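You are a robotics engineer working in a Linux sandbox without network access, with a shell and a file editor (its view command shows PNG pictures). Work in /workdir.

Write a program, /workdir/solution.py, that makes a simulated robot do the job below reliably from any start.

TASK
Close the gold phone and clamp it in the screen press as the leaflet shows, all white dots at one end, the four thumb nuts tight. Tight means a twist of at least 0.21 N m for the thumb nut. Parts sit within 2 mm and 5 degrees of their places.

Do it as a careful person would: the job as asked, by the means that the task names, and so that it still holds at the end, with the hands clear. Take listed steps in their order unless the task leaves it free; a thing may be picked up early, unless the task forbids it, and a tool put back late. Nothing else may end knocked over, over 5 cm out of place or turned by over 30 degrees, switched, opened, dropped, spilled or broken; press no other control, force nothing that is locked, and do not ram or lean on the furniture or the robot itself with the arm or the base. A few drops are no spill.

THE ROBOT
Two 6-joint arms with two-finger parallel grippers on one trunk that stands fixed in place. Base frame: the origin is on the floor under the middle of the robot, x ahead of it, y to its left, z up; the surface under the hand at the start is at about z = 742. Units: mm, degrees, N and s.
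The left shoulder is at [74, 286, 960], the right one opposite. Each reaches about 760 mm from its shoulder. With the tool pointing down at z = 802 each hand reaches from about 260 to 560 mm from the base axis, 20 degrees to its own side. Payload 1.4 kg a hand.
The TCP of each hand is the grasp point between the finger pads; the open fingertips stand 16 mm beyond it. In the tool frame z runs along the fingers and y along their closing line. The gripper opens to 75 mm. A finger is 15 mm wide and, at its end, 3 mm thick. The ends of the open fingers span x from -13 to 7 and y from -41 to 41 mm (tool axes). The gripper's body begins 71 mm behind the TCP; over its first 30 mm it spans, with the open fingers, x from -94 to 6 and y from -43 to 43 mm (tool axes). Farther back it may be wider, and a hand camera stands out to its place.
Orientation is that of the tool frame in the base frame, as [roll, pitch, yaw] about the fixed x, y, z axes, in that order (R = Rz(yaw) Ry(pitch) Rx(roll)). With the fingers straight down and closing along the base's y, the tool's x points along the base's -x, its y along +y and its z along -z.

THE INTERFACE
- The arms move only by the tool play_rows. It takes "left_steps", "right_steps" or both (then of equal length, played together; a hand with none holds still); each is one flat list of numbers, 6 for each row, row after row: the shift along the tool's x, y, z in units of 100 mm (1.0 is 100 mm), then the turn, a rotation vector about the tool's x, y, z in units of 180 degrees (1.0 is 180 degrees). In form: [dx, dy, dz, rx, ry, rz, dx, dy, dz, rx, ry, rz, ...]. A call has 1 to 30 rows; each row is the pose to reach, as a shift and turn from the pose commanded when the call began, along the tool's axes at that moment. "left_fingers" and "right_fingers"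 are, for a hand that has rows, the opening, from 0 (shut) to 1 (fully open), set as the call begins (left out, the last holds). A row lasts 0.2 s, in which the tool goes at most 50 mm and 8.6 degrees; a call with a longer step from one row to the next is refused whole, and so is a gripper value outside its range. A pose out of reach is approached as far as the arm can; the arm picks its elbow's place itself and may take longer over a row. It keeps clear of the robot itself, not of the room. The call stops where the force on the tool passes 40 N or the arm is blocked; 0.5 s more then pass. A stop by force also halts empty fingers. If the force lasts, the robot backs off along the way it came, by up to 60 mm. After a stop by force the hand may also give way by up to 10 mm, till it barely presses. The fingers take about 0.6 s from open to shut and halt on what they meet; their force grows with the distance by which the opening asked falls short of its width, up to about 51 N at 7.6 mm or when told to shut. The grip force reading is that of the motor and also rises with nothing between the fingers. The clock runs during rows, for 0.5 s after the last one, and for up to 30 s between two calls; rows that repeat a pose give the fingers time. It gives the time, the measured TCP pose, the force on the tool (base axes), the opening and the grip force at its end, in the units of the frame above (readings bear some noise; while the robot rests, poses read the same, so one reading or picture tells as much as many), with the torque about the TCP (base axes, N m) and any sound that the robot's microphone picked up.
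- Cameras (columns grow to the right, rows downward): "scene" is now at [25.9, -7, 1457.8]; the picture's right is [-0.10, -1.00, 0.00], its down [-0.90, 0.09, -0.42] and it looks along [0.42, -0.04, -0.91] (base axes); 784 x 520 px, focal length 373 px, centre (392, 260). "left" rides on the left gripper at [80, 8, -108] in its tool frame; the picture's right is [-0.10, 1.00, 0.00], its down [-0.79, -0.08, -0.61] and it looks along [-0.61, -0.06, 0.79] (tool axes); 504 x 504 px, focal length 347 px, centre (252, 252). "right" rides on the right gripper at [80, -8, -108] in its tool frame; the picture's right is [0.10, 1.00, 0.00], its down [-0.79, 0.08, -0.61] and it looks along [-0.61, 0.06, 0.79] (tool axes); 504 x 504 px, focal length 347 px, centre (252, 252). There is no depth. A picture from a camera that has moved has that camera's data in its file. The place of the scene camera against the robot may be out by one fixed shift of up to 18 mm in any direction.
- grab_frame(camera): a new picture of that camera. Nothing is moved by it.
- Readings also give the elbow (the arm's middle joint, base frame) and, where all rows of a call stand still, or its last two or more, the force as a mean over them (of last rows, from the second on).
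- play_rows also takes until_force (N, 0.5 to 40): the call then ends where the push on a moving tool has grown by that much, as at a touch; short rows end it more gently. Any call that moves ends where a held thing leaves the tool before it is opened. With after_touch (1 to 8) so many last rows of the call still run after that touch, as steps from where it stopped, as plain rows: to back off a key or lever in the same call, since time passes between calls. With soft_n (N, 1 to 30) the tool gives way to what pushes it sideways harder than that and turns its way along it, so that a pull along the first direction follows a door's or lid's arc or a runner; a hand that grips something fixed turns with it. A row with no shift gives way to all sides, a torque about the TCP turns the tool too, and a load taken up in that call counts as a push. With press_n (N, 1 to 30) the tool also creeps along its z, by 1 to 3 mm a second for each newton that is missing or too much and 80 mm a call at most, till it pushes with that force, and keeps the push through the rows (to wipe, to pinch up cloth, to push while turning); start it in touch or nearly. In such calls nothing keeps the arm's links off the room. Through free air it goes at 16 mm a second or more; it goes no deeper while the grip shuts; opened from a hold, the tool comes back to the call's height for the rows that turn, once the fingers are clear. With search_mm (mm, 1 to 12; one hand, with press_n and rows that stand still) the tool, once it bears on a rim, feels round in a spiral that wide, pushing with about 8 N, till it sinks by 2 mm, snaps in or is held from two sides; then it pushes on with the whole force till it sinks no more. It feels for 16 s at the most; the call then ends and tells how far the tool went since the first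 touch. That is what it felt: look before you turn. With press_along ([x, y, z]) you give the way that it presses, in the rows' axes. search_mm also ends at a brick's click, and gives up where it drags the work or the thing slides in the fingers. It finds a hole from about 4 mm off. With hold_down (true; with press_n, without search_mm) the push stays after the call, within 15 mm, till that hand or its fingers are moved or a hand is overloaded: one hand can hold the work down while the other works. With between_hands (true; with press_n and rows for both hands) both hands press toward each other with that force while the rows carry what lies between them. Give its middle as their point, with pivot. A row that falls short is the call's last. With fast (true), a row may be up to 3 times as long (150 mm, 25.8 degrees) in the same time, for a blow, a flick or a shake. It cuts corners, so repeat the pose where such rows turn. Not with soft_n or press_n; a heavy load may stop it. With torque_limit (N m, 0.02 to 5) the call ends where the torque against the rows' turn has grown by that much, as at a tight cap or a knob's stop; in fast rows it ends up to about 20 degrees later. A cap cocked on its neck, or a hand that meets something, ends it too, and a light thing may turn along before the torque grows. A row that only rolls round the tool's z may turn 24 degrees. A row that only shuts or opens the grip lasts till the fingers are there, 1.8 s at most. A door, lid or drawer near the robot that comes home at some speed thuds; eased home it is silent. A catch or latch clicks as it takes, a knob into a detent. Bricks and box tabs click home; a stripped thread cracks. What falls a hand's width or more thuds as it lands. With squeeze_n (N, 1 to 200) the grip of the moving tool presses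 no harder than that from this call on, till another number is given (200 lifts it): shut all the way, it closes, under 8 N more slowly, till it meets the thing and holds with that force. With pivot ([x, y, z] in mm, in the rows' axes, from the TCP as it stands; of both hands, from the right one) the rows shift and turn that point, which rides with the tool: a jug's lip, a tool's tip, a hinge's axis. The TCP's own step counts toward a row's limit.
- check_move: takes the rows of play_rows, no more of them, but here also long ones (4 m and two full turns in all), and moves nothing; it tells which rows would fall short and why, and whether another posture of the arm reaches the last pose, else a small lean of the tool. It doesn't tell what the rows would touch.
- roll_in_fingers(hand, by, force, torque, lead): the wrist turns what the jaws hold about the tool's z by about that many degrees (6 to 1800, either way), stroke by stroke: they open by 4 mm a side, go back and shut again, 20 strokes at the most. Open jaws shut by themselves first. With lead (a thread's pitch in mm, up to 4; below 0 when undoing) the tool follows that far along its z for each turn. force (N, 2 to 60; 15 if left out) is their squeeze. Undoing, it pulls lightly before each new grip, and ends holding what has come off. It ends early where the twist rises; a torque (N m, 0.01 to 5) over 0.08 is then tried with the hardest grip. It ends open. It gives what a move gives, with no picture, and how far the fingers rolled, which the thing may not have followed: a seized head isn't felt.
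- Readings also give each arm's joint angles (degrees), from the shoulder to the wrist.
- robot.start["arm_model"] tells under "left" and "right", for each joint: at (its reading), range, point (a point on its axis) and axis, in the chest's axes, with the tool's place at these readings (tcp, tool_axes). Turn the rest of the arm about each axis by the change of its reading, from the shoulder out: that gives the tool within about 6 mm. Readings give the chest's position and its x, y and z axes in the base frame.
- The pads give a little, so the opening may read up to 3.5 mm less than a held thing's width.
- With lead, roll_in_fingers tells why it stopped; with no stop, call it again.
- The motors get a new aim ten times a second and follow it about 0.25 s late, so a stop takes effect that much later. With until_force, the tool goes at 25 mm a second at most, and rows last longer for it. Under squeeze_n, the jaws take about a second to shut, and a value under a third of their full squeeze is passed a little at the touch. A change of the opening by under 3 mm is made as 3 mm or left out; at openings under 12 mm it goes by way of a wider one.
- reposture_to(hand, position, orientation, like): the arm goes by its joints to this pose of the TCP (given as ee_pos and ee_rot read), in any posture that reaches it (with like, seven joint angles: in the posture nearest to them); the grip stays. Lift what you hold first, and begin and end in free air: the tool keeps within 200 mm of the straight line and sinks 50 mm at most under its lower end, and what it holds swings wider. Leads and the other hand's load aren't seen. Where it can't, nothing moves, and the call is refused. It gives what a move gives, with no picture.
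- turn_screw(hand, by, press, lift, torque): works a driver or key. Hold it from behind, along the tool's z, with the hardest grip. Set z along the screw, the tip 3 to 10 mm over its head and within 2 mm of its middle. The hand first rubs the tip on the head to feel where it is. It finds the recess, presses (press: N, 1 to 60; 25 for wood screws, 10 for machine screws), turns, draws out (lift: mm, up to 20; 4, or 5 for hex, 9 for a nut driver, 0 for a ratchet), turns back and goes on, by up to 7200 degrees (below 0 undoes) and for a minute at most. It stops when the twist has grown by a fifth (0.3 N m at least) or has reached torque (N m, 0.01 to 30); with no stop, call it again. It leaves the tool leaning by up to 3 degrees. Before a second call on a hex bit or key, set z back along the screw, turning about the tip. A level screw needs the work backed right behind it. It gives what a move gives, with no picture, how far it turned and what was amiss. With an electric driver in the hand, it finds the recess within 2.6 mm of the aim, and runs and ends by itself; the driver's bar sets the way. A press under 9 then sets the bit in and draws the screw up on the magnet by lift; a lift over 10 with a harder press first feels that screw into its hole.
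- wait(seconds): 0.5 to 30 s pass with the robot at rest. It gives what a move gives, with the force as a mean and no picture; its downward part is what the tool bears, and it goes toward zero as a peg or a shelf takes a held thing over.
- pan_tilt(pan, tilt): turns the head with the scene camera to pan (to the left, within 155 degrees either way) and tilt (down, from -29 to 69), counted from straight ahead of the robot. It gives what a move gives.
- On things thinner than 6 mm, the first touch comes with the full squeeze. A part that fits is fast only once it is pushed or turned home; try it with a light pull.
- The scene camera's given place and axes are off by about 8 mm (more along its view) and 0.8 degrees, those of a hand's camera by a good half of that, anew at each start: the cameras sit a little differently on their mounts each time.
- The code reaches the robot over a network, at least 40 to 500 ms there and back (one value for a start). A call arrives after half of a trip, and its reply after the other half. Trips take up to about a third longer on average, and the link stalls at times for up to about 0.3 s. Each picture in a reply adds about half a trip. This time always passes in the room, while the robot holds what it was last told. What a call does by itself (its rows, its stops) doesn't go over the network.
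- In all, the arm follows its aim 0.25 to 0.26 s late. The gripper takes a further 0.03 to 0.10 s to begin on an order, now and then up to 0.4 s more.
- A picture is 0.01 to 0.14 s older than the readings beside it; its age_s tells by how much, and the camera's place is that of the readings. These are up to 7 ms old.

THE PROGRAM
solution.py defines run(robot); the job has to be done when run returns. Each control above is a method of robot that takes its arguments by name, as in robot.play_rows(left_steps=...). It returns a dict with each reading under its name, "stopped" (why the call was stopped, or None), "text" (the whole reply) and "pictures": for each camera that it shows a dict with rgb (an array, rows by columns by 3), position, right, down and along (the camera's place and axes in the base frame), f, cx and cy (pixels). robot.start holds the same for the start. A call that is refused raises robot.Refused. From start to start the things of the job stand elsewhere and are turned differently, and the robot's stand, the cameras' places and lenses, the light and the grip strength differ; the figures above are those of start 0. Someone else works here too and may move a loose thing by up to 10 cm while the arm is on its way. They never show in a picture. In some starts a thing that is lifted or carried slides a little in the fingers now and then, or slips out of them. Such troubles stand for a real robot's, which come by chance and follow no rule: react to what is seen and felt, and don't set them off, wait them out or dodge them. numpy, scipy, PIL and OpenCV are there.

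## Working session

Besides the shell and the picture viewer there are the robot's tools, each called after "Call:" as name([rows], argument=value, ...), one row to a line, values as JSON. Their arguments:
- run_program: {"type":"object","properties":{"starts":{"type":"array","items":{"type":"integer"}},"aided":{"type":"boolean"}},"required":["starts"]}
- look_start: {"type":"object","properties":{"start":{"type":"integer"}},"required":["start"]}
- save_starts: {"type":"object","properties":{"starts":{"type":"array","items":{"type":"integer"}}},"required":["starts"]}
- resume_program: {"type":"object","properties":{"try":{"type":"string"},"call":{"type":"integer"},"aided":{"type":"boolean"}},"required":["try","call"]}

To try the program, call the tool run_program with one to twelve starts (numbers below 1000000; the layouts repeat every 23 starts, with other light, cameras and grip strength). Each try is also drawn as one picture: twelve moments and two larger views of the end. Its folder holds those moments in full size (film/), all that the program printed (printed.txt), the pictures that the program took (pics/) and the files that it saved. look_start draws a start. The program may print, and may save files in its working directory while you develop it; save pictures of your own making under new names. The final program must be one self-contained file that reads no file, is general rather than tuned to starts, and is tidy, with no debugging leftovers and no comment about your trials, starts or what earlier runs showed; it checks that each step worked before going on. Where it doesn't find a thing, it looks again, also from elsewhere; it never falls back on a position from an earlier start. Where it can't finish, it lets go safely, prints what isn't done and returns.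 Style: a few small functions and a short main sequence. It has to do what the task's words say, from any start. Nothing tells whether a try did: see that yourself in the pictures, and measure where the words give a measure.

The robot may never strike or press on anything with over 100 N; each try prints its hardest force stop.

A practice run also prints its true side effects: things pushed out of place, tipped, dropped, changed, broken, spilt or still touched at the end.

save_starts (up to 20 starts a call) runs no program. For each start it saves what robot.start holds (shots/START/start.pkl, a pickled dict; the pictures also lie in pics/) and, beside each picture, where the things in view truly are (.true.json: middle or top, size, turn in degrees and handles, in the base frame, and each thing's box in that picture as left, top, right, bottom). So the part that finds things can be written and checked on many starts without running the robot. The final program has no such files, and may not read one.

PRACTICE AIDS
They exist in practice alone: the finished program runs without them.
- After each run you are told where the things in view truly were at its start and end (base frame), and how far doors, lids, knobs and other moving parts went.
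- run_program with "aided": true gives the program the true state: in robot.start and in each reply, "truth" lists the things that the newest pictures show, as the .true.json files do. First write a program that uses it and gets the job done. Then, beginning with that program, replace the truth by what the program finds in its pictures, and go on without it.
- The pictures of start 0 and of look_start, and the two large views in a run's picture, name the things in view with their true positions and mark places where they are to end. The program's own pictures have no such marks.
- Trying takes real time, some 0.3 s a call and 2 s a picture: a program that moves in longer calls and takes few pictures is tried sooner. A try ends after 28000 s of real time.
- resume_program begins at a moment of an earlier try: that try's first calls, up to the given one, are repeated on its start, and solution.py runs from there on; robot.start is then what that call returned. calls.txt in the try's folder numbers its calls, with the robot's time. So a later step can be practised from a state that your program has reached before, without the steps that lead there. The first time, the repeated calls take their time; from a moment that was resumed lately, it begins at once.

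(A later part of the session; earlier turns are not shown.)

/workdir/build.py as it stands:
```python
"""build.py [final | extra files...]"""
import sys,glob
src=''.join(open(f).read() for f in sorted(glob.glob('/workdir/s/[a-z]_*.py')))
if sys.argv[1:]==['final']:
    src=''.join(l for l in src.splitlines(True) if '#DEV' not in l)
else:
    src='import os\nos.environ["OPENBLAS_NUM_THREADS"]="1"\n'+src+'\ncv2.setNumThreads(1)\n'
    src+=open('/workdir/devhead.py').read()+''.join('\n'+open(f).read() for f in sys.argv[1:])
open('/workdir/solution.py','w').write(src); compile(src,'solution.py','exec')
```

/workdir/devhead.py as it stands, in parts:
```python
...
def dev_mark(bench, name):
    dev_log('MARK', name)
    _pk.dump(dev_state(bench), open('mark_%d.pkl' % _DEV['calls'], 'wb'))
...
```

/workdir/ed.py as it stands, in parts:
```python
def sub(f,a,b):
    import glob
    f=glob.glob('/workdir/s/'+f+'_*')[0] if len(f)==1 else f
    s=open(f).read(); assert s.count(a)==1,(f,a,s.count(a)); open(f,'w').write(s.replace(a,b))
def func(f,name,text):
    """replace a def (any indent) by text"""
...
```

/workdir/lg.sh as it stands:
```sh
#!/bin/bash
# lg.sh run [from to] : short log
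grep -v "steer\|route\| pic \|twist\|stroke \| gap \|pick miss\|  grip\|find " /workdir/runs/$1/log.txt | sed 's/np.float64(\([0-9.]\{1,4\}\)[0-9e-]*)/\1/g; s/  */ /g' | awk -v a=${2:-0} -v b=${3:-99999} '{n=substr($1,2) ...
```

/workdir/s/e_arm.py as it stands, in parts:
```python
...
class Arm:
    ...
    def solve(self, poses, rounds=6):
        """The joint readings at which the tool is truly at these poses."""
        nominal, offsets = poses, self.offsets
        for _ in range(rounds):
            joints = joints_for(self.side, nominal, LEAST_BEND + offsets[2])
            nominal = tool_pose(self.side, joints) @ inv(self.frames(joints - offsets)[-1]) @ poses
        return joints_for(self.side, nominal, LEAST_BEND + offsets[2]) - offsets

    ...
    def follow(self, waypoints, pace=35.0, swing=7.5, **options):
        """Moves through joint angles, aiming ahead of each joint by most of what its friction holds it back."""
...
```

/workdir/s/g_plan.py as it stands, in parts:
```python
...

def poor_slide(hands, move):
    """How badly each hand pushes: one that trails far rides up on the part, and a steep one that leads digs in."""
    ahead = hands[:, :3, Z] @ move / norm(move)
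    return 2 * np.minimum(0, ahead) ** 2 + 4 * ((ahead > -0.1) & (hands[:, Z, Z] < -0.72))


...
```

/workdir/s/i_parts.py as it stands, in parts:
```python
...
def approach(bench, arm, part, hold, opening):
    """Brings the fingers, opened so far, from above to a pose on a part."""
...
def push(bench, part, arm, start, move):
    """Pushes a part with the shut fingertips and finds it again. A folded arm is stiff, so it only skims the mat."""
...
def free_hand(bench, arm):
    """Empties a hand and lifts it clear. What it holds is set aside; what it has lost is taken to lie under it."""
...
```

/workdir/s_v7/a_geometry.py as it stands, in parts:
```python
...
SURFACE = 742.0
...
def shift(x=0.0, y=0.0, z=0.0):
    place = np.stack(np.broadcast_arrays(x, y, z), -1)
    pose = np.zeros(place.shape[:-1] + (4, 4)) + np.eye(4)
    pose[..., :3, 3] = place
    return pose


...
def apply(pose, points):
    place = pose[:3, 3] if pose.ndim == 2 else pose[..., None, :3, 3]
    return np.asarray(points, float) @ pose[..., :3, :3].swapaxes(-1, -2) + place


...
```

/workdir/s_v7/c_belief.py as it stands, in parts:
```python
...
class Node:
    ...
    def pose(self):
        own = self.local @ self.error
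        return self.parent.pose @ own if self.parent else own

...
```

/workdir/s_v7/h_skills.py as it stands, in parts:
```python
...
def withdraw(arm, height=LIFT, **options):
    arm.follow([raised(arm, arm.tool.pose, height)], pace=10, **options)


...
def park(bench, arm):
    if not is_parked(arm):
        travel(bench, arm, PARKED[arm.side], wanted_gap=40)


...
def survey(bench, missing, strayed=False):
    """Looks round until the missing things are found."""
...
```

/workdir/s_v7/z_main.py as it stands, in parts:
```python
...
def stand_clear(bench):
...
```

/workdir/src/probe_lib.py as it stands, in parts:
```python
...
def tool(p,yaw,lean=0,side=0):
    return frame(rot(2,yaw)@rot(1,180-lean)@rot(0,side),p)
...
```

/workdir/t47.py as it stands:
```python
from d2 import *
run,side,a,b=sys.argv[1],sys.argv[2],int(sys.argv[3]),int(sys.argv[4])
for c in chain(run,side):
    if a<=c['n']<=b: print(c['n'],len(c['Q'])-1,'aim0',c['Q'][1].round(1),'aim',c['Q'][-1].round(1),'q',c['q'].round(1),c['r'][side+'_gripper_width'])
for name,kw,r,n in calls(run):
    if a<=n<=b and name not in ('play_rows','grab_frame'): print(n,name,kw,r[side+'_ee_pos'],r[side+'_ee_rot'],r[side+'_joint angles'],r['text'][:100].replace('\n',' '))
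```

```bash
cd /workdir && cat s/i_parts.py
```

```text
# ---------------------------------------------------------------- moving parts

SQUEEZE = {"plate": 35.0, "nut": 20.0}
WEIGHT = {"plate": 2.5}
HELD = (0.7, 0.7, 0.2, 0.5, 0.5, 1.5)
SLIDING = (0.3, 0.3, 0.15, 0.4, 0.4, 0.5)
NUDGED = (0.4, 0.4, 0.0, 0.0, 0.0, 0.3)
LET_GO = (0.7, 0.7, 0.5, 1, 1, 1)
TOPPLED = 65.0


class Seat(NamedTuple):
    """A part's place on its parent, the height of the guides there, and how far beside and above it may be let go."""
    offset: tuple
    guides: float
    play: float
    gap: float = 0.0


def hold_of(arm, part):
    return inv(part.pose) @ arm.tool.pose


def is_holding(arm, part):
    return -5 < arm.opening - width_in(part, hold_of(arm, part)) < 2


def misfit(part, place):
    """How far each corner of a part is from its place."""
    corners = part.shape.grid(2, 2, 0) * (part.kind != "nut")
    dev_log("  misfit", part.kind, to_twist(inv(place.pose) @ part.pose), part.match)  #DEV
    return apply(inv(place.pose) @ part.pose, corners) - corners


def sight(bench, arm, part, from_afar):
    """Looks at a part, and from afar seeks it near by if it fits poorly. It must not have moved much."""
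    expected = part.pose
    part.doubt((3, 3, 0, 0, 0, 3))
    view = bench.look(arm, part)
    if from_afar and part.match < SURE_MATCH and part.parent is bench.room:
        bench.find(view, part, expected[:3, 3], 130, strayed=True)
    if part.kind == "nut":
        bench.check_side(view, part)
    change = to_twist(inv(expected) @ part.pose)
    missed = part.match < GOOD_MATCH - 0.1 and (from_afar or part.seen > WELL_SEEN)
    if missed or norm(change[:3]) > 15 or norm(change[3:]) > 12:
        raise Trouble(f"the {part.kind} is not where it was")


def approach(bench, arm, part, hold, opening):
    """Brings the fingers, opened so far, from above to a pose on a part."""
    def check(from_afar):
        sight(bench, arm, part, from_afar)
        if np.isinf(strain(arm, obstacles(bench, arm, part), part.pose @ hold[None], opening - 4)).all():
            raise Trouble(f"the {part.kind} has to be taken another way")

    park(bench, arm.other)
    arm.grip(max(opening, 40))
    travel(bench, arm, vantage(bench, arm, part.pose @ hold))
    check(from_afar=True)
    if opening < 40:
        arm.grip(opening)
    travel(bench, arm, raised(arm, part.pose @ hold, LIFT))
    check(from_afar=False)
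    arm.steer(shift(z=2) @ part.pose @ hold, 1.3, 2.5, tries=6)
    arm.steer(shift(z=-0.7) @ part.pose @ hold, 3, 0.9, tries=5)
    dev_log("  pick miss", arm.miss(part.pose @ hold))  #DEV


def pick(bench, arm, part, hold):
    hemmed_in = part.parent is not bench.room or in_phone(bench, part)
    approach(bench, arm, part, hold, width_in(part, hold) + (6 if hemmed_in else 14))
    arm.grip(0, SQUEEZE.get(part.kind, 17.0))
    dev_log("  grip", part.kind, width_in(part, hold), arm.opening)  #DEV
    if not is_holding(arm, part):
        raise Trouble(f"the {part.kind} was not gripped")
    off = to_twist(inv(arm.tool.pose) @ part.pose @ hold)
    part.hang(arm.tool, from_twist(off * (1, 0, 1, 1, 1, part.kind in ROUND_WIDTH)) @ inv(hold), HELD)
    arm.hold, arm.weight = hold, WEIGHT.get(part.kind, 0.3)
    bench.look(arm, part)
    dev_log("  held", to_twist(inv(hold) @ hold_of(arm, part)), part.match)  #DEV
    withdraw(arm)


def push(bench, part, arm, start, move):
    """Pushes a part with the shut fingertips and finds it again. A folded arm is stiff, so it only skims the mat."""
    approach(bench, arm, part, start, 3)
    before, height = part.pose, np.interp(arm.joints[2], (60, 100), (-4, 2.5))
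    arm.follow(arm.solve(shift(*np.outer(move, (0.1, 0.4, 0.7, 1, 0.9))) @ shift(z=height) @ before @ start), pace=5)
    withdraw(arm)
    survey(bench, [part], strayed=True)
    if norm((part.pose - before)[:3, 3]) < 4:
        bench.vain_pushes.append(apply(before @ start, (0, 0, 16)))
    dev_mark(bench, "pushed")  #DEV


def check_press(bench):
    if bench.base.seen > WELL_SEEN and bench.base.match < 0.3:
        raise Trouble("the press is not where it was")


def watch(bench, arm, part):
    """Looks at the part in the hand, which may have slid, and at what it may have nudged."""
    if not is_holding(arm, part):
        raise Trouble(f"the {part.kind} has slipped out")
    part.doubt(SLIDING)
    for other in bench.parts:
        other.doubt(NUDGED if other is not part else EXACT)
    bench.look(arm, part)


def lower(bench, arm, part, seat):
    """Lowers a held part past its guides until it is seen to be seated. If it sticks, tries nearer and farther too."""
    def over(height):
        return shift(*aside * np.cross(arm.tool.pose[:3, Y], (0, 0, 1))) @ bench.place.pose @ shift(z=height) @ hold_of(arm, part)

    entered, aside = max(seat.guides - 4, seat.guides / 3, seat.gap), 0.0
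    travel(bench, arm, raised(arm, over(seat.guides), LIFT), part)
    dev_fault(bench, arm, part)  #DEV
    watch(bench, arm, part)
    for leeway, next_way in ((1.0, 0), (1.1, -1), (1.3, 1), (1.6, 0)):
        check_press(bench)
        arm.steer(over(seat.guides + 4), 2.5, 2.5)
        watch(bench, arm, part)
        arm.steer(over(seat.guides + 2), 0.6, 1.2, tries=8)
        arm.steer(over(entered), 0.7, 1.5, tries=5)
        stuck = arm.miss(over(entered))[Z] < -2.5
        if not stuck:
            arm.steer(over(seat.gap or -0.8), 2, 1, tries=5)
        watch(bench, arm, part)
        off, aside = misfit(part, bench.place), stuck * next_way * seat.play
        if max(np.abs(off[:, :2]).max() / seat.play, (off[:, Z].mean() - seat.gap) / (0.8 + 0.06 * seat.guides)) < leeway:
            return
        if part.match < 0.3:
            break
    raise Trouble(f"the {part.kind} does not go down")


def let_go(arm):
    arm.weight = 0.0
    arm.follow([arm.solve(shift(z=8) @ arm.tool.pose)], pace=2.5, **arm.fingers_to(arm.opening + 6))
    withdraw(arm, LIFT - 8)


def put(bench, arm, part, seat):
    """Puts the part in the hand at the place that the bench has in mind."""
    lower(bench, arm, part, seat)
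    part.hang(bench.place.parent, inv(bench.place.parent.pose) @ shift(z=-seat.gap) @ part.pose, LET_GO)
    let_go(arm)


def lay_down(bench, arm, part, spot):
    """Lays the part in the hand on a free spot."""
    travel(bench, arm, raised(arm, spot @ arm.hold, LIFT), part)
    watch(bench, arm, part)
    arm.steer(spot @ shift(z=3) @ arm.hold, 5, 2.5, tries=5)
    arm.steer(spot @ arm.hold, 6, 1.2, tries=5)
    watch(bench, arm, part)
    bench.lay(part, part.pose if tilt(part.pose) > TOPPLED else levelled(part.pose, spot[2, 3]))
    let_go(arm)


def turn_up(bench, part):
    """Turns a toppled part towards upright, or brings it to where that can be done. A flat one is left to tip over."""
    plan = plan_turn(bench, part)
    if not plan:
        return loosen(bench, part, may_clear=False)
    arm, hold, release, spot = plan
    pick(bench, arm, part, hold)
    arm.hold = release
    lay_down(bench, arm, part, spot)
    if part.kind != "nut":
        survey(bench, [part], strayed=True)
    dev_mark(bench, "turned")  #DEV


def free_hand(bench, arm):
    """Empties a hand and lifts it clear. What it holds is set aside; what it has lost is taken to lie under it."""
    arm.rest()
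    for part in bench.parts:
        if part.parent is arm.tool and is_holding(arm, part):
            spot = spot_for(bench, arm, part, arm.hold, arm.hold)
            if spot is None:
                raise Trouble(f"there is no room for the {part.kind}")
            withdraw(arm)
            return lay_down(bench, arm, part, spot)
        if part.parent is arm.tool:
            bench.lay(part, resting(part.shape, part.pose, bench.supports(part)))
            part.match = 0.0
    let_go(arm)


def recover(bench, part):
    """Frees the hands, and seeks the part at work and the press if they were not seen where they should be."""
    for arm in bench.arms:
        if not is_parked(arm):
            free_hand(bench, arm)
    lost = [thing for thing in (bench.base, part) if thing.match < GOOD_MATCH and (thing is part or thing.seen > WELL_SEEN)]
    if lost:
        survey(bench, lost, strayed=True)


def persist(bench, part, step, tries):
    """Repeats a step, which is told how often it has been tried, until it gives a result."""
    trouble, bumps = None, 0
    for count in range(tries):
        try:
            if trouble:
                recover(bench, part)
            trouble = None
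            if result := step(count):
                return result
        except Trouble as error:
            trouble, bumps = error, bumps + isinstance(error, Bump)
            dev_log("TROUBLE", trouble)  #DEV
            dev_mark(bench, "trouble")  #DEV
            if bumps > 2:
                break
    raise trouble or Trouble(f"the {part.kind} is not in its place")


def loosen(bench, part, may_clear):
    """Makes a part easier to hold: moves what is in the way, or else pushes it."""
    cost, plan = (0, plan_drag(bench, part)) if in_phone(bench, part) else plan_push(bench, part)
    if may_clear and cost > 0 and (other := in_the_way(bench, part, cost)):
        bring(bench, other, bench.room, free_spots(bench, other))
    elif plan:
        push(bench, part, *plan)
    else:
        raise Trouble(f"the {part.kind} cannot be reached")


def is_seated(bench, arm, part, seat, leeway):
    bench.look(arm, part)
    off = misfit(part, bench.place)
    dev_mark(bench, part.kind)  #DEV
    excess = max(norm(off.mean(0)[:2]) - seat.play - 0.5, np.abs(off).max() - 3.5, off[:, Z].max() - 1.3 - 0.06 * seat.guides)
    return part.match > GOOD_MATCH - 0.3 * leeway and excess < leeway


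def bring(bench, part, parent, places, seat=None):
    """Brings a part to one of its places on a parent, by way of free spots where the arms need that."""
    tried, bearable = [], AWKWARD
    dev_flip(bench, part)  #DEV

    def step(count):
        nonlocal bearable
        if tilt(part.pose) > TOPPLED:
            return turn_up(bench, part)
        if part.parent is bench.room and least_effort(bench, part) > bearable:
            bearable += 1
            return loosen(bench, part, may_clear=parent is not bench.room)
        bearable -= 1
        arm, hold, target, place = plan_transfer(bench, part, parent, places, tried)
        tried.append((arm, hold))
        pick(bench, arm, part, hold)
        bearable = AWKWARD
        if target is bench.room:
            lay_down(bench, arm, part, place)
            return parent is bench.room
        bench.place.hang(parent, place, EXACT)
        put(bench, arm, part, seat)
        return is_seated(bench, arm, part, seat, leeway=0.07 * count)

    persist(bench, part, step, tries=20)


def fit(bench, part, parent, seat):
    """Fits a part into a seat on a parent, with the parent's heading."""
    headings = np.arange(0, 360, max(30, SYMMETRY.get(part.kind, 360)))
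    bring(bench, part, parent, shift(*seat.offset) @ turn(Z, headings), seat)


def close_phone(bench, screen, phone):
    """Fits the screen. As it hides the phone, it goes by where the open phone was seen in the press."""
    seat = Seat((0, 0, 6.3), guides=1, play=0.9)
    bring(bench, screen, bench.base, inv(bench.base.pose) @ phone.pose @ shift(*seat.offset)[None], seat)


def cover(bench, pad, screen):
    """Lays a pad on the screen, midway between the screen's middle and that of the press."""
    x, y, _ = apply(inv(bench.base.pose), screen.pose[:3, 3]) / 2
    fit(bench, pad, bench.base, Seat((x, y, 31), guides=0, play=0.8, gap=1.5))
```

```bash
cd /workdir && cat s/e_arm.py s/h_skills.py; python3 t47.py 048_start7 left 62 70 | tail -40
```

```text
# ---------------------------------------------------------------- arms

FRICTION = np.array([0.28, 1.0, 0.6, 0.7, 0.62, 0.5])
JOINT_SIGMAS = (1.0, 1.5, 2.0, 3.5, 3.5, 3.5)
SLACK = (0.6, 0.6, 0.6, 0.15, 0.15, 0.15)
PARKED = {"left": (35.0, -16.0, 104.0, 92.0, 0.0, 0.0), "right": (24.0, -22.0, 98.0, 92.0, 0.0, 0.0)}
STIFFNESS = np.array([24.4, 24.4, 24.4, 3.0, 3.0, 3.0])
IDLE = FRICTION * 0.3
ROUGHNESS = (0.12, 0.1, 0.2, 0.1, 0.06, 0.03)
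HEED = np.array([1, 1, 0.5, 0.4, 0.4, 0.8])
FULL_OPENING, LEAST_BEND = 75.0, 18.0


def camera_pose(picture):
    u, _, v = np.linalg.svd(np.stack([picture["right"], picture["down"], picture["along"]], 1))
    return from_axes(u @ v, picture["position"])


class Arm:
    """One arm: its readings, its learnt errors and its basic moves."""

    def __init__(self, robot, side, room):
        self.robot, self.side, self.links, self.other = robot, side, [], None
        self.hold, self.weight, self.own_twist = np.eye(4), 0.0, 0.09
        joint_sigmas = [(0.3, 0.3, 0.3, *(0.1 + sigma * np.eye(3)[axis])) for axis, sigma in zip(AXES, JOINT_SIGMAS)]
        for sigma in ((6, 6, 6, 0.7, 0.7, 0.7), *joint_sigmas, SLACK):
            self.links.append(Node(room.belief, (self.links or [room])[-1], np.eye(4), sigma))
        self.tool = self.links[-1]
        self.tool.shape = PALM
        self.fingers = [Node(room.belief, self.tool, np.eye(4), (0.1, 0.15, 0.1, 0.1, 0.1, 0.1), FINGERS[way])
                        for way in (1, -1)]
        self.read(robot.start)
        mount = inv(self.measured) @ camera_pose(robot.start["pictures"][side])
        self.camera = Node(room.belief, self.tool, mount, (3, 3, 5, 0.4, 0.4, 0.4))
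        self.command, self.pictured, self.adrift = self.measured, self.joints, False

    def read(self, reply):
        axes = Rotation.from_euler("xyz", reply[self.side + "_ee_rot"], degrees=True).as_matrix()
        self.measured = from_axes(axes, reply[self.side + "_ee_pos"])
        self.joints = joints_for(self.side, self.measured)
        self.opening = reply[self.side + "_gripper_width"]
        self.twist = reply[self.side + "_torque"][2] - self.own_twist
        for link, step in zip(self.links, self.steps(self.joints)):
            link.local = step
        for node, way in zip(self.fingers, (1, -1)):
            node.local = shift(y=way * self.opening / 2)

    @property
    def aim(self):
        return joints_for(self.side, self.command)

    @property
    def offsets(self):
        return np.array([to_twist(link.error)[3 + axis] for link, axis in zip(self.links[1:], AXES)])

    def lost_reach(self, joints):
        """Near full stretch, the errors of the joints cost some reach."""
        stretch = 1 / np.sin(np.radians(np.maximum(joints[..., 2], LEAST_BEND) / 2))
        return 0.0073 * (stretch * self.offsets[1:4].sum()) ** 2

    def steps(self, joints):
        return link_steps(self.side, joints, FOREARM - self.lost_reach(joints))

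    def frames(self, joints):
        """Where the links truly are at these joint readings."""
        return chained(step @ link.error for step, link in zip(self.steps(joints), self.links))

    def solve(self, poses, rounds=6):
        """The joint readings at which the tool is truly at these poses."""
        nominal, offsets = poses, self.offsets
        for _ in range(rounds):
            joints = joints_for(self.side, nominal, LEAST_BEND + offsets[2])
            nominal = tool_pose(self.side, joints) @ inv(self.frames(joints - offsets)[-1]) @ poses
        return joints_for(self.side, nominal, LEAST_BEND + offsets[2]) - offsets

    def rest(self):
        self.read(self.robot.wait(seconds=0.5))

    def arrive(self, reply, command):
        """Takes in the reply to a move. After a stop, the robot's aim is only roughly known."""
        self.read(reply)
        self.command = command
        if reply["stopped"] or "out of reach" in reply["text"]:
            self.other.read(reply)
            self.command, self.other.command, self.adrift = self.measured, self.other.measured, True
            why = reply["stopped"] or "out of reach"
            raise (Bump if "force" in why or "blocked" in why else Trouble)(f"the {self.side} arm: {why}")

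    def renew_aim(self):
        """Sends the arm to where it is, which makes its aim known again."""
        reply = self.robot.wait(seconds=1)
        self.read(reply)
        self.command, self.adrift = self.measured, False
        position, orientation, like = (reply[f"{self.side}_{name}"] for name in ("ee_pos", "ee_rot", "joint angles"))
        with contextlib.suppress(self.robot.Refused):
            reply = self.robot.reposture_to(hand=self.side, position=position, orientation=orientation, like=like)
            self.arrive(reply, self.command)

    def play(self, path, **options):
        """Plays joint angles as rows."""
        poses = tool_pose(self.side, np.clip(path, JOINT_LOW - 3, JOINT_HIGH + 2))
        for first in range(0, len(poses), 30):
            part = poses[first:first + 30]
            rows = np.array([to_twist(step) for step in inv(self.command) @ part]) / np.repeat((100, 180), 3)
            self.arrive(self.robot.play_rows(**{self.side + "_steps": rows.ravel().tolist()}, **options), part[-1])

    def spaced(self, waypoints, pace, swing=7.5):
        """Fills in joint angles so that the tool goes at most `pace` mm and `swing` degrees a row."""
        path = []
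        for a, b in zip(waypoints, waypoints[1:]):
            poses = tool_pose(self.side, np.linspace(a, b, 5))
            steps = 4 * np.array([to_twist(step) for step in inv(poses[:-1]) @ poses[1:]])
            count = int(max(norm(steps[:, :3], axis=1).max() / pace, norm(steps[:, 3:], axis=1).max() / swing)) + 1
            path += list(np.linspace(a, b, count + 1)[1:])

    def follow(self, waypoints, pace=35.0, swing=7.5, **options):
        """Moves through joint angles, aiming ahead of each joint by most of what its friction holds it back."""
        if options:
            self.relax()
        path = self.spaced([self.joints, *waypoints], pace, swing)
        ahead = path + self.sag() + 0.7 * FRICTION * np.clip(np.diff([self.joints, *path], axis=0) / 0.1, -1, 1)
        fast = swing > 8
        rows = self.spaced([self.aim, *ahead], *((140, 25.5) if fast else (48, 8.4)))
        self.play([self.aim, *rows] if options else rows, fast=fast, **options)

    def miss(self, pose):
        """Shift and turn, in the room's axes, from where the tool truly is to a pose."""
        tool = self.tool.pose
        return np.r_[pose[:3, 3] - tool[:3, 3], to_twist(pose @ inv(tool))[3:]]

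    def lever(self):
        """The tool's shift and turn for a degree of each joint."""
        return 10 * np.array([self.miss(pose) for pose in self.frames(self.joints + 0.1 * np.eye(6))[-1]]).T

    def sag(self):
        """How far the aim has to lead the joints to bear the weight in the hand."""
        return self.weight * self.lever()[2] / STIFFNESS

    def ease(self, joints):
        self.play(joints + np.outer((0.55, 0.2, 0), self.aim - joints))

    def relax(self):
        """Takes back an aim that twists the hand against something, before the fingers move."""
        if norm(to_twist(inv(self.measured) @ self.command)[3:]) > 2:
            self.ease(self.joints + self.sag())

    def correction(self, miss):
        """Joint changes that make up for a miss with as few joints as will do, since each one sticks and slips."""
        used = combinations(*[(0, 1)] * 6).T
        levers, wanted = self.lever() * HEED[:, None] * used[:, None], (miss * HEED)[:, None]
        changes = np.linalg.solve(levers.swapaxes(1, 2) @ levers + 0.2 * np.eye(6), levers.swapaxes(1, 2) @ wanted)
        cost = ((levers @ changes - wanted) ** 2 + 0.2 * changes ** 2).sum((1, 2)) + used @ ROUGHNESS
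        return changes[cost.argmin(), :, 0]

    def steer(self, pose, beside, above, tries=10):
        """Goes straight to a pose and corrects the aim until the readings agree, within these margins."""
        if norm(self.miss(pose) * (1, 1, 1, 3, 3, 3)) > 7:
            self.follow([self.solve(pose)], pace=5)
        for _ in range(tries):
            miss = self.miss(pose)
            dev_log("    steer", miss)  #DEV
            if norm(np.delete(miss * HEED, Z)) < beside and abs(miss[Z]) < above:
                return
            change, lag = self.correction(np.clip(miss, -4, 4)), self.aim - self.joints - self.sag()
            way = np.sign(change.round(6))
            lag = np.where(way, way * np.maximum(way * lag, 0.6 * FRICTION) + 0.8 * change, np.clip(lag, -IDLE, IDLE))
            self.ease(self.joints + self.sag() + np.clip(lag, -FRICTION - 1.2, FRICTION + 1.2))

    def fingers_to(self, opening, squeeze=200.0):
        return {self.side + "_fingers": min(1.0, opening / FULL_OPENING), "squeeze_n": squeeze}

    def grip(self, opening, squeeze=200.0):
        self.relax()
        self.play([self.aim], **self.fingers_to(opening, squeeze))


# ---------------------------------------------------------------- looking round

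HEAD_POSES = ((10, 55), (20, 60), (0, 50))
WRIST_POSES = ((0, 0, 0, 140), (20, 20, 50, 110), (-10, -20, -50, 110), (25, -15, 0, 100))


def travel(bench, arm, goal, load=None, wanted_gap=22.0):
    """Takes an arm round the obstacles to these joint angles, gently at both ends."""
    if arm.adrift:
        arm.renew_aim()
    speed = (35, 7.5) if load else (50, 14)
    path = np.vstack([arm.joints, arm.spaced([arm.joints, *route(bench, arm, np.array(goal), load, wanted_gap)], *speed)])
    setting_out, arriving = 0.6 * path[0] + 0.4 * path[1], path[-1] + np.outer((0.45, 0.15, 0), path[-2] - path[-1])
    arm.follow([setting_out, *path[1:-1], *arriving], *np.multiply(speed, 1.05))


def withdraw(arm, height=LIFT, **options):
    arm.follow([raised(arm, arm.tool.pose, height)], pace=10, **options)


def is_parked(arm):
    return np.abs(arm.joints - PARKED[arm.side]).max() < 5


def park(bench, arm):
    if not is_parked(arm):
        travel(bench, arm, PARKED[arm.side], wanted_gap=40)


def fold_arms(bench):
    """Takes the arms out of the head's view, drawing each in before it turns."""
    for arm in bench.arms:
        arm.follow([np.r_[arm.joints[0], PARKED[arm.side][1:]], np.array(PARKED[arm.side])])


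def hover(bench, arm, points, weights, wrist):
    """Takes a hand, with the wrist in a given pose, to where its camera shows most of some points."""
    lean, swing, roll, height = map(float, wrist)
    places = apply(bench.mat.pose, combinations(np.arange(-160, 120, 20), np.arange(-240, 200, 20), (height,)).T)
    poses = (shift(*places.T) @ turn(Z, bearing_of(arm.side, places))
             @ turn(Y, 180 - lean) @ turn(X, swing) @ turn(Z, roll))
    sights = apply(inv(poses @ arm.camera.local), points)
    off = norm(sights[..., :2] / np.maximum(sights[..., 2:], 1) - (0, -0.3), axis=-1)
    cost = 100 * strain(arm, obstacles(bench, arm, roomy=True), poses, FULL_OPENING, 70) - np.exp(-5 * off ** 2) @ weights
    park(bench, arm.other)
    if np.isfinite(cost.min()):
        travel(bench, arm, arm.solve(poses[cost.argmin()]), wanted_gap=50)


def views(bench, last_seen):
    """Views of the bench: from the head, then from the hands, first of where things were last seen."""
    for arm in bench.arms:
        park(bench, arm)
    for pan, down in HEAD_POSES:
        yield bench.overview(pan, down)
    for point in (*last_seen, *apply(bench.mat.pose, 0.6 * bench.mat.shape.grid(2, 3, 0))):
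        if point[2] > 0:
            arm = min(bench.arms, key=lambda one: abs(norm(point - SHOULDER[one.side]) - 450))
            hover(bench, arm, [point], [100], (15, 0, 0, 120))
            yield bench.picture(arm)


def is_plain(part):
    """Whether the last view left no doubt about a part."""
    return part.seen > WELL_SEEN and part.match > 0.85 and tilt(part.pose) < 15


def survey(bench, missing, strayed=False):
    """Looks round until the missing things are found."""
    for view in views(bench, [thing.pose[:3, 3] for thing in missing]):
        if bench.mat not in missing:
            bench.track(view, NEAR if view.camera is bench.head else WIDE)
        elif not bench.find(view, bench.mat, (450, 100, SURFACE), 300):
            continue
        for part in bench.parts:
            if part not in missing and part.parent is bench.room and part.seen > WELL_SEEN and part.match < GOOD_MATCH:
                bench.find(view, part, part.pose[:3, 3], 130)
        height = {"screen": RAIL_HEIGHT * (not strayed)}
        missing = [part for part in bench.parts if part in missing and not is_plain(part)
                   and not bench.find(view, part, apply(bench.mat.pose, (0, 0, height.get(part.kind, 0))), 370, strayed)]
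        dev_view(bench, view)  #DEV
        if not missing:
            return
    raise Trouble("not found: " + ", ".join(thing.kind for thing in missing))


def calibrate(bench, arm):
    """Looks at the parts with the wrist bent several ways, which teaches the arm's errors."""
    sizes = [norm(part.shape.half) for part in bench.parts]
    for wrist, opening in zip(WRIST_POSES, (FULL_OPENING, 25, 50, FULL_OPENING)):
        hover(bench, arm, [part.pose[:3, 3] for part in bench.parts], sizes, wrist)
        arm.grip(opening)
        view = bench.picture(arm)
        if wrist is WRIST_POSES[0]:
            align(view, [arm.tool, *arm.fingers], arm.fingers, NEAR)
        bench.track(view, WIDE)
62 6 aim0 [-44.8  20.4 135.3 -23.5   0.3   3.8] aim [-44.7  27.4 136.1 -31.7   1.    3.9] q [-44.9  26.5 136.  -31.2   0.6   3.6] 4.1
63 3 aim0 [-44.8  27.1 135.8 -31.6   0.6   3.8] aim [-44.8  26.8 135.4 -31.5   0.    3.7] q [-44.9  26.5 135.8 -31.4   0.4   3.8] 4.1
64 3 aim0 [-44.8  27.3 135.3 -31.5   0.1   3.7] aim [-44.8  27.8 135.1 -31.5   0.2   3.7] q [-44.8  26.8 135.8 -31.4   0.4   3.8] 4.1
65 3 aim0 [-44.8  28.  135.  -31.5   0.5   3.7] aim [-44.8  28.2 134.9 -31.5   0.9   3.7] q [-44.8  26.8 135.8 -31.4   0.5   3.7] 4.1
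66 3 aim0 [-44.8  28.4 134.7 -31.5   0.8   3.7] aim [-44.8  28.7 134.6 -31.5   0.7   3.7] q [-44.9  26.9 135.8 -31.5   0.3   3.7] 4.1
67 3 aim0 [-44.8  28.8 134.5 -31.5   0.6   3.7] aim [-44.8  29.1 134.4 -31.5   0.5   3.7] q [-44.8  27.  135.8 -31.6   0.5   3.8] 4.1
68 3 aim0 [-44.8  29.1 134.2 -31.5   0.5   3.7] aim [-44.8  29.2 134.1 -31.5   0.5   3.7] q [-44.7  26.9 135.7 -31.3   0.5   3.8] 4.1
69 16 aim0 [-44.9  27.7 134.5 -30.2   0.6   3.7] aim [-45.2  31.7 122.1 -23.4   0.3   3.5] q [-44.9  25.4 132.6 -23.3   0.5   3.8] 4.1
70 wait {'seconds': 0.5} [321.6, 41.8, 764.2] [176.7, 45.2, 129.8] [44.9, 25.5, 0.0, 146.4, -37.2, 89.5, -3.7] time_s: 145.3 left_ee_pos: [321.6, 41.8, 764.2] left_ee_rot: [176.7, 45.2, 129.8] left_wrist_force: 
```

```bash
cd /workdir && cat t49.py; python3 t49.py | grep ^048; cat x9.py
```

```text
from d2 import *
import re
for d in sorted(glob.glob('runs/0[234]*_start*')):
    run=os.path.basename(d)
    if run<'027' or not os.path.exists(d+'/log.txt'): continue
    L=open(d+'/log.txt').read().split('\n'); P=[]
    for i,l in enumerate(L):
        m=re.match(r'\[(\d+) .*\] push (\w+) (left|right)',l)
        if m:
            for l2 in L[i+1:i+60]:
                if 'TROUBLE' in l2 or '] push' in l2 or '] plan' in l2: break
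                if 'pick miss' in l2: P.append((int(l2[1:].split()[0]),m[2],m[3])); break
    if not P or not os.path.exists(d+'/calls.pkl'): continue
    C={c[3]:c for c in calls(run)}
    for n,kind,side in P[:4]:
        if n+1 not in C or side+'_steps' not in C[n+1][1]: continue
        a,b=meas(C[n][2],side),meas(C[n+1][2],side); rows=np.reshape(C[n+1][1][side+'_steps'],(-1,6))*np.repeat((100,180),3)
        mv=a[:3,:3]@rows[-1,:3]; got=b[:3,3]-a[:3,3]; u=mv*(1,1,0)/norm(mv[:2])
        print(run,n,kind,'lean %.0f ahead %.2f'%(180-tilt(a),a[:3,2]@u),'want %.0f got %.0f dz %.0f'%(norm(mv[:2]),got@u,got[2]))
048_start0 73 pad lean 51 ahead 0.02 want 61 got 61 dz 6
048_start0 92 pad lean 52 ahead 0.07 want 60 got 60 dz 7
048_start0 110 pad lean 19 ahead -0.24 want 57 got 52 dz 5
048_start11 144 pad lean 59 ahead 0.11 want 32 got 22 dz 3
048_start11 236 battery lean 66 ahead 0.23 want 37 got 37 dz 3
048_start11 254 battery lean 15 ahead -0.25 want 31 got 27 dz 1
048_start13 149 battery lean 46 ahead 0.54 want 39 got 37 dz 5
048_start13 169 battery lean 54 ahead 0.50 want 38 got 37 dz 6
048_start13 187 battery lean 15 ahead -0.21 want 34 got 27 dz 1
048_start13 222 battery lean 48 ahead 0.71 want 29 got 1 dz 2
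048_start7 68 pad lean 49 ahead 0.75 want 53 got 1 dz 1
048_start7 92 pad lean 48 ahead 0.74 want 53 got 1 dz 1
048_start7 111 pad lean 49 ahead 0.76 want 61 got 2 dz 1
048_start7 190 board lean 13 ahead -0.20 want 31 got 20 dz 0
048_start8 82 pad lean 48 ahead -0.35 want 48 got 44 dz -1
048_start8 101 pad lean 35 ahead -0.18 want 45 got 46 dz -1
048_start8 267 phone lean 16 ahead -0.25 want 49 got 27 dz 7
048_start8 285 phone lean 16 ahead -0.23 want 51 got 40 dz 2
def dev_drop(bench, part):
    start = int(_os.getcwd().split('start')[-1]); rng = np.random.default_rng([start, bench.parts.index(part)])
    poses = []
    for _ in range(300):
        side = rng.integers(4); yaw = rng.choice([0, 0, 180, 90]) + rng.uniform(-4, 4)
        ext = np.abs(apply(turn(Z, yaw), part.shape.grid(2, 2, 0)))[:, 1].max() if part.kind != 'nut' else 14
        p = bench.base.pose @ turn(Z, 90.0 * side) @ shift(rng.uniform(-40, 40), (61, 90)[side % 2] + ext + 2.5, 0) @ turn(Z, yaw)
        pts = apply(p, part.shape.grid(9, 5, 1))
        if (np.abs(apply(inv(bench.mat.pose), pts))[:, :2] < bench.mat.shape.half).all() and clearance(part_blocks(bench, part, True)[1:], pts, 0) > 4 and norm(p[:2, 3]) < norm(bench.base.pose[:2, 3]) + 20:
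            poses.append(shift(z=18) @ p)
    if not poses: return dev_log('NO POSE', part.kind)
    def step(count):
        arm, hold, target, place = plan_transfer(bench, part, bench.base, inv(bench.base.pose) @ np.array(poses[:1]), [])
        pick(bench, arm, part, hold)
        if target is bench.room: return lay_down(bench, arm, part, place)
        travel(bench, arm, raised(arm, poses[0] @ hold, 45), part); watch(bench, arm, part)
        arm.steer(poses[0] @ hold_of(arm, part), 1.5, 2); arm.grip(arm.opening + 8); arm.rest()
        bench.lay(part, levelled(part.pose, SURFACE)); withdraw(arm, 45); arm.weight = 0.0
        survey(bench, [part], strayed=True); dev_log('FAULT', part.kind, to_twist(inv(bench.base.pose) @ part.pose)); dev_mark(bench, 'dropped')
        return True
    try:
        persist(bench, part, step, 4)
        bring(bench, part, bench.room, free_spots(bench, part)); dev_log('FETCHED', part.kind)
    except Trouble as e:
        dev_log('GAVE UP', part.kind, e); stand_clear(bench)
def leaflet(bench):
    base, plate, pad, second_pad, screen, phone, battery, *nuts, board = bench.parts
    return [("finding the parts", get_ready)] + [(p.kind, dev_drop, p) for p in (pad, battery, board, nuts[0], phone)]
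```

```bash
cd /workdir && ./lg.sh 048_start7 55 72 | cut -c1-220 | tail -50; ls runs/048_start7/pics | sed -n 1,200p | tr '\n' ' ' | cut -c1-1500
```

```text
[55 103s] FAULT pad [ 18.24 -97.3 0.1 0.04 -0.04 -1.94]
[55 103s] MARK dropped
[55 103s] push pad left -3.54 3.54 0.00 [-81.9 20.23 -2. ] [ 42.95 -46.09 -0. ] -55.90 47.00 [-45. 28. 135. -32. 0. 4.]
[56 124s] vantage 0.05 320.00 0.00 100.00 0.00
[69 144s] STOPPED stopped in row 7 (left hand): the force on the tool passed its limit at 46 N (the readings are from after the stop); the commanded p
[69 144s] TROUBLE the left arm: stopped in row 7 (left hand): the force on the tool passed its limit at 46 N (the readings are from after the stop); t
[69 144s] MARK trouble
[72 148s] push pad left -6.31 6.31 0.00 [-81.9 20.23 -1.96] [ 43.02 -46.03 -0. ] -55.82 47.00 [-45. 27. 136. -32. 1. 4.]
000_left.json 000_left.png 000_right.json 000_right.png 000_scene.json 000_scene.png 006_scene.json 006_scene.png 010_right.json 010_right.png 013_right.json 013_right.png 017_right.json 017_right.png 021_right.json 021_right.png 026_left.json 026_left.png 030_left.json 030_left.png 033_left.json 033_left.png 037_left.json 037_left.png 042_right.json 042_right.png 045_right.json 045_right.png 054_right.json 054_right.png 058_right.json 058_right.png 068_scene.json 068_scene.png 072_left.json 072_left.png 076_left.json 076_left.png 095_left.json 095_left.png 099_left.json 099_left.png 123_left.json 123_left.png 126_left.json 126_left.png 149_right.json 149_right.png 151_right.json 151_right.png 157_right.json 157_right.png 161_right.json 161_right.png 173_scene.json 173_scene.png 176_right.json 176_right.png 178_right.json 178_right.png 192_right.json 192_right.png 194_right.json 194_right.png 210_right.json 210_right.png 213_right.json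 213_right.png 227_scene.json 227_scene.png 230_left.json 230_left.png 232_left.json 232_left.png 237_left.json 237_left.png 248_scene.json 248_scene.png 251_left.json 251_left.png 253_left.json 253_left.png 260_left.json 260_left.png 264_left.json 264_left.png 269_left.json 269_left.png 275_right.json 275_right.png 277_right.json 277_right.png 282_right.json 282_right.png 285_right.json 285_right.png 294_scene.json 294_scene.png 297_right.json 297_right.png 299_right.json 299_right.png 304_right.json 304_right.png 307_right.json 307_right.png 3
```

```bash
cd /workdir && grep -E '^\[(5[6-9]|6[0-9]|7[01]) ' runs/048_start7/log.txt | cut -c1-200; cat sv.py; python3 sv.py 048_start7 2 1.2 072 076 095 099
```

```text
[56 124s] vantage 0.05 320.00 0.00 100.00 0.00
[56 124s] route 6.00 0.00 17.34 [17.34 43.1 ]
[58 128s]   pic 15 mat:0.99/6 robot:0.93/47 robot:0.79/49 base:0.98/290 plate:1.00/45 pad:1.00/105 pad:1.00/67
[59 129s] route 22.00 0.00 2.81 [43.15  2.81]
[61 132s]   pic 16 mat:0.90/7 robot:0.65/31 robot:0.91/48 base:0.83/190 pad:0.99/81 pad:0.99/43 scree:0.17/56 phone:0.73/117 batte:0.94/57 nut:0.77/14 nut:0.53/59 nut:0.95/23 board:0.73/6
[62 135s]     steer [ 1.87 -0.89  0.37  0.01 -0.21 -0.05]
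[63 136s]     steer [ 0.25  0.12 -0.78  0.03  0.24 -0.02]
[63 136s]     steer [ 0.25  0.12 -3.48  0.03  0.24 -0.02]
[64 137s]     steer [ 0.17 -0.87 -2.22 -0.08  0.06 -0.14]
[65 139s]     steer [ 0.46 -0.48 -2.12 -0.04  0.01 -0.07]
[66 140s]     steer [ 0.54 -0.39 -1.73 -0.09  0.06 -0.14]
[67 141s]     steer [ 0.36 -0.68 -1.54 -0.04  0.01 -0.07]
[68 142s]   pick miss [ 0.17 -0.78 -0.84 -0.12 -0.06 -0.07]
[69 144s] STOPPED stopped in row 7 (left hand): the force on the tool passed its limit at 46 N (the readings are from after the stop); the commanded pose is now the measured one
[69 144s] TROUBLE the left arm: stopped in row 7 (left hand): the force on the tool passed its limit at 46 N (the readings are from after the stop); the commanded pose is now the measured one
[69 144s] MARK trouble
"""sv.py run cols scale [crop=x0,x1,y0,y1] [raw] pics..."""
from d2 import *
run,cols,scale=sys.argv[1],int(sys.argv[2]),float(sys.argv[3]); a=sys.argv[4:]; crop=None; raw=False
if a[0].startswith('crop='): crop=[int(x) for x in a.pop(0)[5:].split(',')]
if a[0]=='raw': raw=True; a.pop(0)
g=static(run); ims=[]
for i in map(int,a):
    if i not in g.keys: continue
    v,T=g(i)
    if raw:
        im=cv2.resize(v.rgb[:,:,::-1].astype(np.uint8),None,fx=scale,fy=scale,interpolation=cv2.INTER_CUBIC)
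        if crop: im=im[int(crop[2]*scale):int(crop[3]*scale),int(crop[0]*scale):int(crop[1]*scale)].copy()
    else: im=draw(v,T,scale=scale,crop=crop)
    cv2.putText(im,str(i),(4,16),0,.6,(0,255,255),2); ims.append(im)
cv2.imwrite('/workdir/pics/m.png',mont(ims,cols))Traceback (most recent call last):
  File "/workdir/sv.py", line 15, in <module>
    cv2.imwrite('/workdir/pics/m.png',mont(ims,cols))
                                      ~~~~^^^^^^^^^^
  File "/workdir/mont.py", line 3, in mont
    h=max(i.shape[0] for i in ims); w=max(i.shape[1] for i in ims)
ValueError: max() iterable argument is empty
```

View /workdir/pics/m.png

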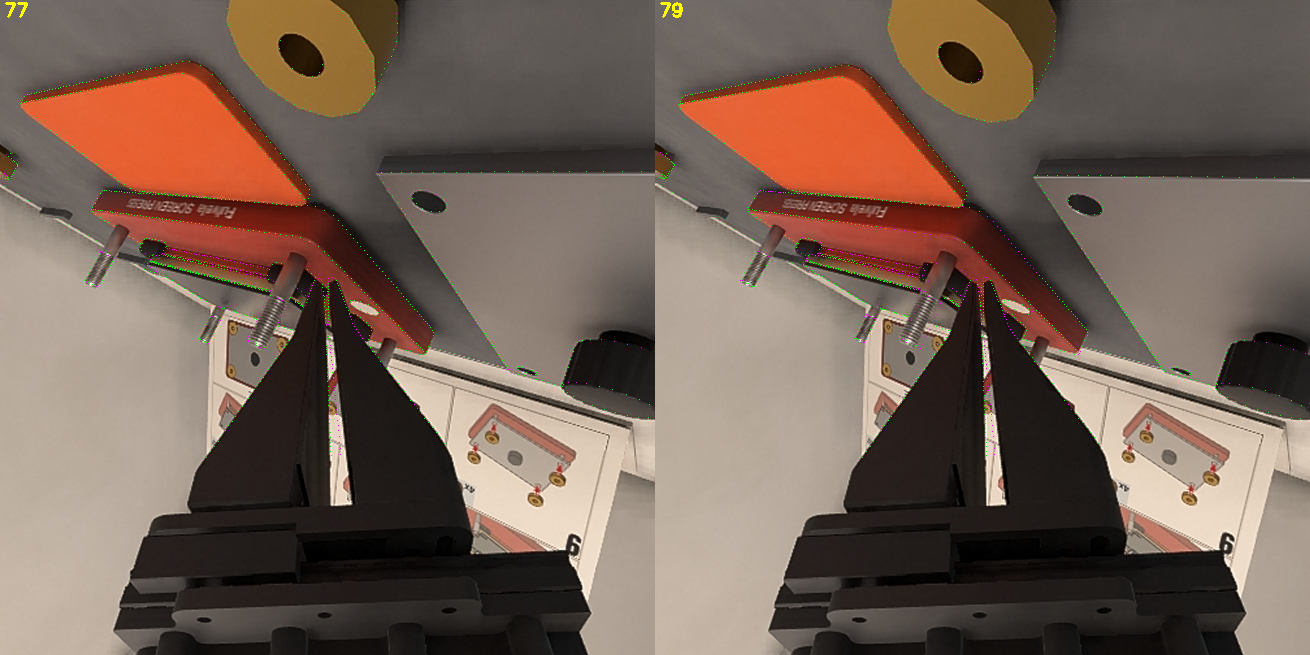

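```bash
cd /workdir && cat s/z_main.py; grep -n -B6 -A3 "no free way" runs/048_start7/log.txt runs/048_start13/log.txt | cut -c1-220 | head -60; cat runs/048_start7/printed.txt runs/048_start13/printed.txt | tail
```

```text
# ---------------------------------------------------------------- the job

def get_ready(bench):
    fold_arms(bench)
    survey(bench, [bench.mat, *bench.parts])
    for arm in bench.arms[::-1]:
        calibrate(bench, arm)
    bench.rails.hang(bench.room, levelled(bench.screen.pose, SURFACE), EXACT)
    dev_mark(bench, "calibrated")  #DEV


def leaflet(bench):
    """The steps in their order. Each part gets the heading of the base, which puts all white dots at one end."""
    base, plate, pad, second_pad, screen, phone, battery, *nuts, board = bench.parts
    return [("finding the parts", get_ready),
            ("first pad", fit, pad, base, Seat((0, 0, 16.5), guides=8, play=1.3)),
            ("phone", fit, phone, base, Seat((0, 0, 21.7), guides=3, play=1.3)),
            ("board", fit, board, phone, Seat((*BOARD_POCKET, 1.3), guides=1.5, play=0.9)),
            ("battery", fit, battery, phone, Seat((*BATTERY_POCKET, 1.3), guides=1.5, play=0.9)),
            ("screen", close_phone, screen, phone),
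            ("second pad", cover, second_pad, screen),
            ("plate", fit, plate, base, Seat((0, 0, 36), guides=19, play=1.3, gap=1.5)),
            *[("a nut", fit_nut, nut, stud) for nut, stud in zip(nuts, STUDS[[0, 2, 1, 3]])],
            ("tightening the nuts", tighten_all, nuts)]


def stand_clear(bench):
    for arm in bench.arms:
        try:
            if any(part.parent is arm.tool for part in bench.parts) or arm.tool.pose[2, 3] < SURFACE + 80:
                free_hand(bench, arm)
            park(bench, arm)
        except (Trouble, bench.robot.Refused) as trouble:
            print(f"The {arm.side} hand is not clear: {trouble}.")


def run(robot):
    robot = DevRobot(robot)  #DEV
    bench = Bench(robot)
    steps = leaflet(bench)
    dev_resume(bench, steps)  #DEV
    for done, (_, action, *details) in enumerate(steps):
        _DEV["left"] = len(steps) - done + _DEV.get("cut", 0)  #DEV
        try:
            action(bench, *details)
        except (Trouble, robot.Refused) as trouble:
            print(f"Stopped: {trouble}. Not done:", ", ".join(step[0] for step in steps[done:]))
            break
    stand_clear(bench)
    bench.overview(*HEAD_POSES[0])  #DEV
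    dev_mark(bench, "end")  #DEV
runs/048_start7/log.txt-138-[112 241s] MARK trouble
runs/048_start7/log.txt-139-[112 241s] GAVE UP pad the left arm: stopped in row 8 (left hand): the force on the tool passed its limit at 45 N (the readings are from after the stop); the commanded pose is now the measured
runs/048_start7/log.txt-140-[117 248s] route 10.00 0.00 -10.00 [ 1.82 17.58]
runs/048_start7/log.txt-141-[117 248s] NO POSE battery
runs/048_start7/log.txt-142-[117 248s] plan board right direct off -4 az 180 lean 16 0.01 0.03 0.40 [12. 55. 61. 65. 18. 81.] [57. 56. 54. 56.  5.  9.]
runs/048_start7/log.txt-143-[117 248s] route 10.00 0.00 -10.00 [ 1.82 17.58]
runs/048_start7/log.txt:144:[117 248s] TROUBLE the left arm has no free way
runs/048_start7/log.txt-145-[117 248s] MARK trouble
runs/048_start7/log.txt-146-[120 253s] plan board right direct off -4 az 180 lean 16 0.01 0.03 0.40 [12. 55. 61. 65. 18. 81.] [57. 56. 54. 56.  5.  9.]
runs/048_start7/log.txt-147-[120 253s] route 3.00 0.00 0.67 [ 9.49 17.58]
The left hand is not clear: the left arm has no free way.
The left hand is not clear: the left arm has no free way.
```

```bash
cd /workdir && cat ed.py && cat > e10.py <<'EOF'
from ed import *
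func('z','stand_clear','''def stand_clear(bench, arm):
    """Empties and parks a hand, lifting it a little more each time that it finds no way."""
    trouble = None
    for _ in range(3):
        try:
            if trouble or any(part.parent is arm.tool for part in bench.parts) or arm.tool.pose[2, 3] < SURFACE + 80:
                free_hand(bench, arm)
            return park(bench, arm)
        except (Trouble, bench.robot.Refused) as error:
            trouble = error
    print(f"The {arm.side} hand is not clear: {trouble}.")
''')
sub('z','''    stand_clear(bench)
''','''    for arm in bench.arms:
        stand_clear(bench, arm)
''')
func('g','poor_slide','''def poor_slide(hands, move):
    """How badly each hand pushes: one that trails far rides up on the part; one that leads far, or steeply, digs in."""
    ahead = hands[:, :3, Z] @ move / norm(move)
    return 2 * np.minimum(0, ahead) ** 2 + 4 * (ahead > np.where(hands[:, Z, Z] < -0.72, -0.1, 0.55))
''')
func('i','push','''def push(bench, part, arm, start, move):
    """Pushes a part with the shut fingertips and finds it again. A folded arm is stiff, so it only skims the mat."""
    approach(bench, arm, part, start, 3)
    before, height = part.pose, np.interp(arm.joints[2], (60, 100), (-4, 2.5))
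    bench.vain_pushes.append(apply(before @ start, (0, 0, 16)))
    arm.follow(arm.solve(shift(*np.outer(move, (0, 0.4, 0.7, 1, 0.9))) @ shift(z=height) @ before @ start), pace=5)
    withdraw(arm)
    survey(bench, [part], strayed=True)
    if norm((part.pose - before)[:3, 3]) > 4:
        bench.vain_pushes.pop()
    dev_mark(bench, "pushed")  #DEV
''')
EOF
PYTHONPATH=. python3 e10.py && sed -i 's/dev_log(.GAVE UP., part.kind, e); stand_clear(bench)/dev_log("GAVE UP", part.kind, e); [stand_clear(bench, a) for a in bench.arms]/' x9.py && grep -n "stand_clear" x*.py devhead.py s/*.py && python3 build.py x9.py
```

```text
def sub(f,a,b):
    import glob
    f=glob.glob('/workdir/s/'+f+'_*')[0] if len(f)==1 else f
    s=open(f).read(); assert s.count(a)==1,(f,a,s.count(a)); open(f,'w').write(s.replace(a,b))
def func(f,name,text):
    """replace a def (any indent) by text"""
    import glob,re
    f=glob.glob('/workdir/s/'+f+'_*')[0] if len(f)==1 else f
    L=open(f).read().split('\n'); I=[i for i,l in enumerate(L) if re.match(r'\s*(def|class) '+name+r'[(:]',l)]; assert len(I)==1,(name,I)
    i=I[0]; ind=len(L[i])-len(L[i].lstrip()); j=i+1
    while j<len(L) and (not L[j].strip() or len(L[j])-len(L[j].lstrip())>ind): j+=1
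    while not L[j-1].strip(): j-=1
    if not text:
        while j<len(L)-1 and not L[j].strip(): j+=1
    open(f,'w').write('\n'.join(L[:i]+(text.strip('\n').split('\n') if text else [])+L[j:]))
x7.py:39:def stand_clear(bench): pass
x9.py:25:        dev_log("GAVE UP", part.kind, e); [stand_clear(bench, a) for a in bench.arms]
s/z_main.py:29:def stand_clear(bench, arm):
s/z_main.py:55:        stand_clear(bench, arm)
```

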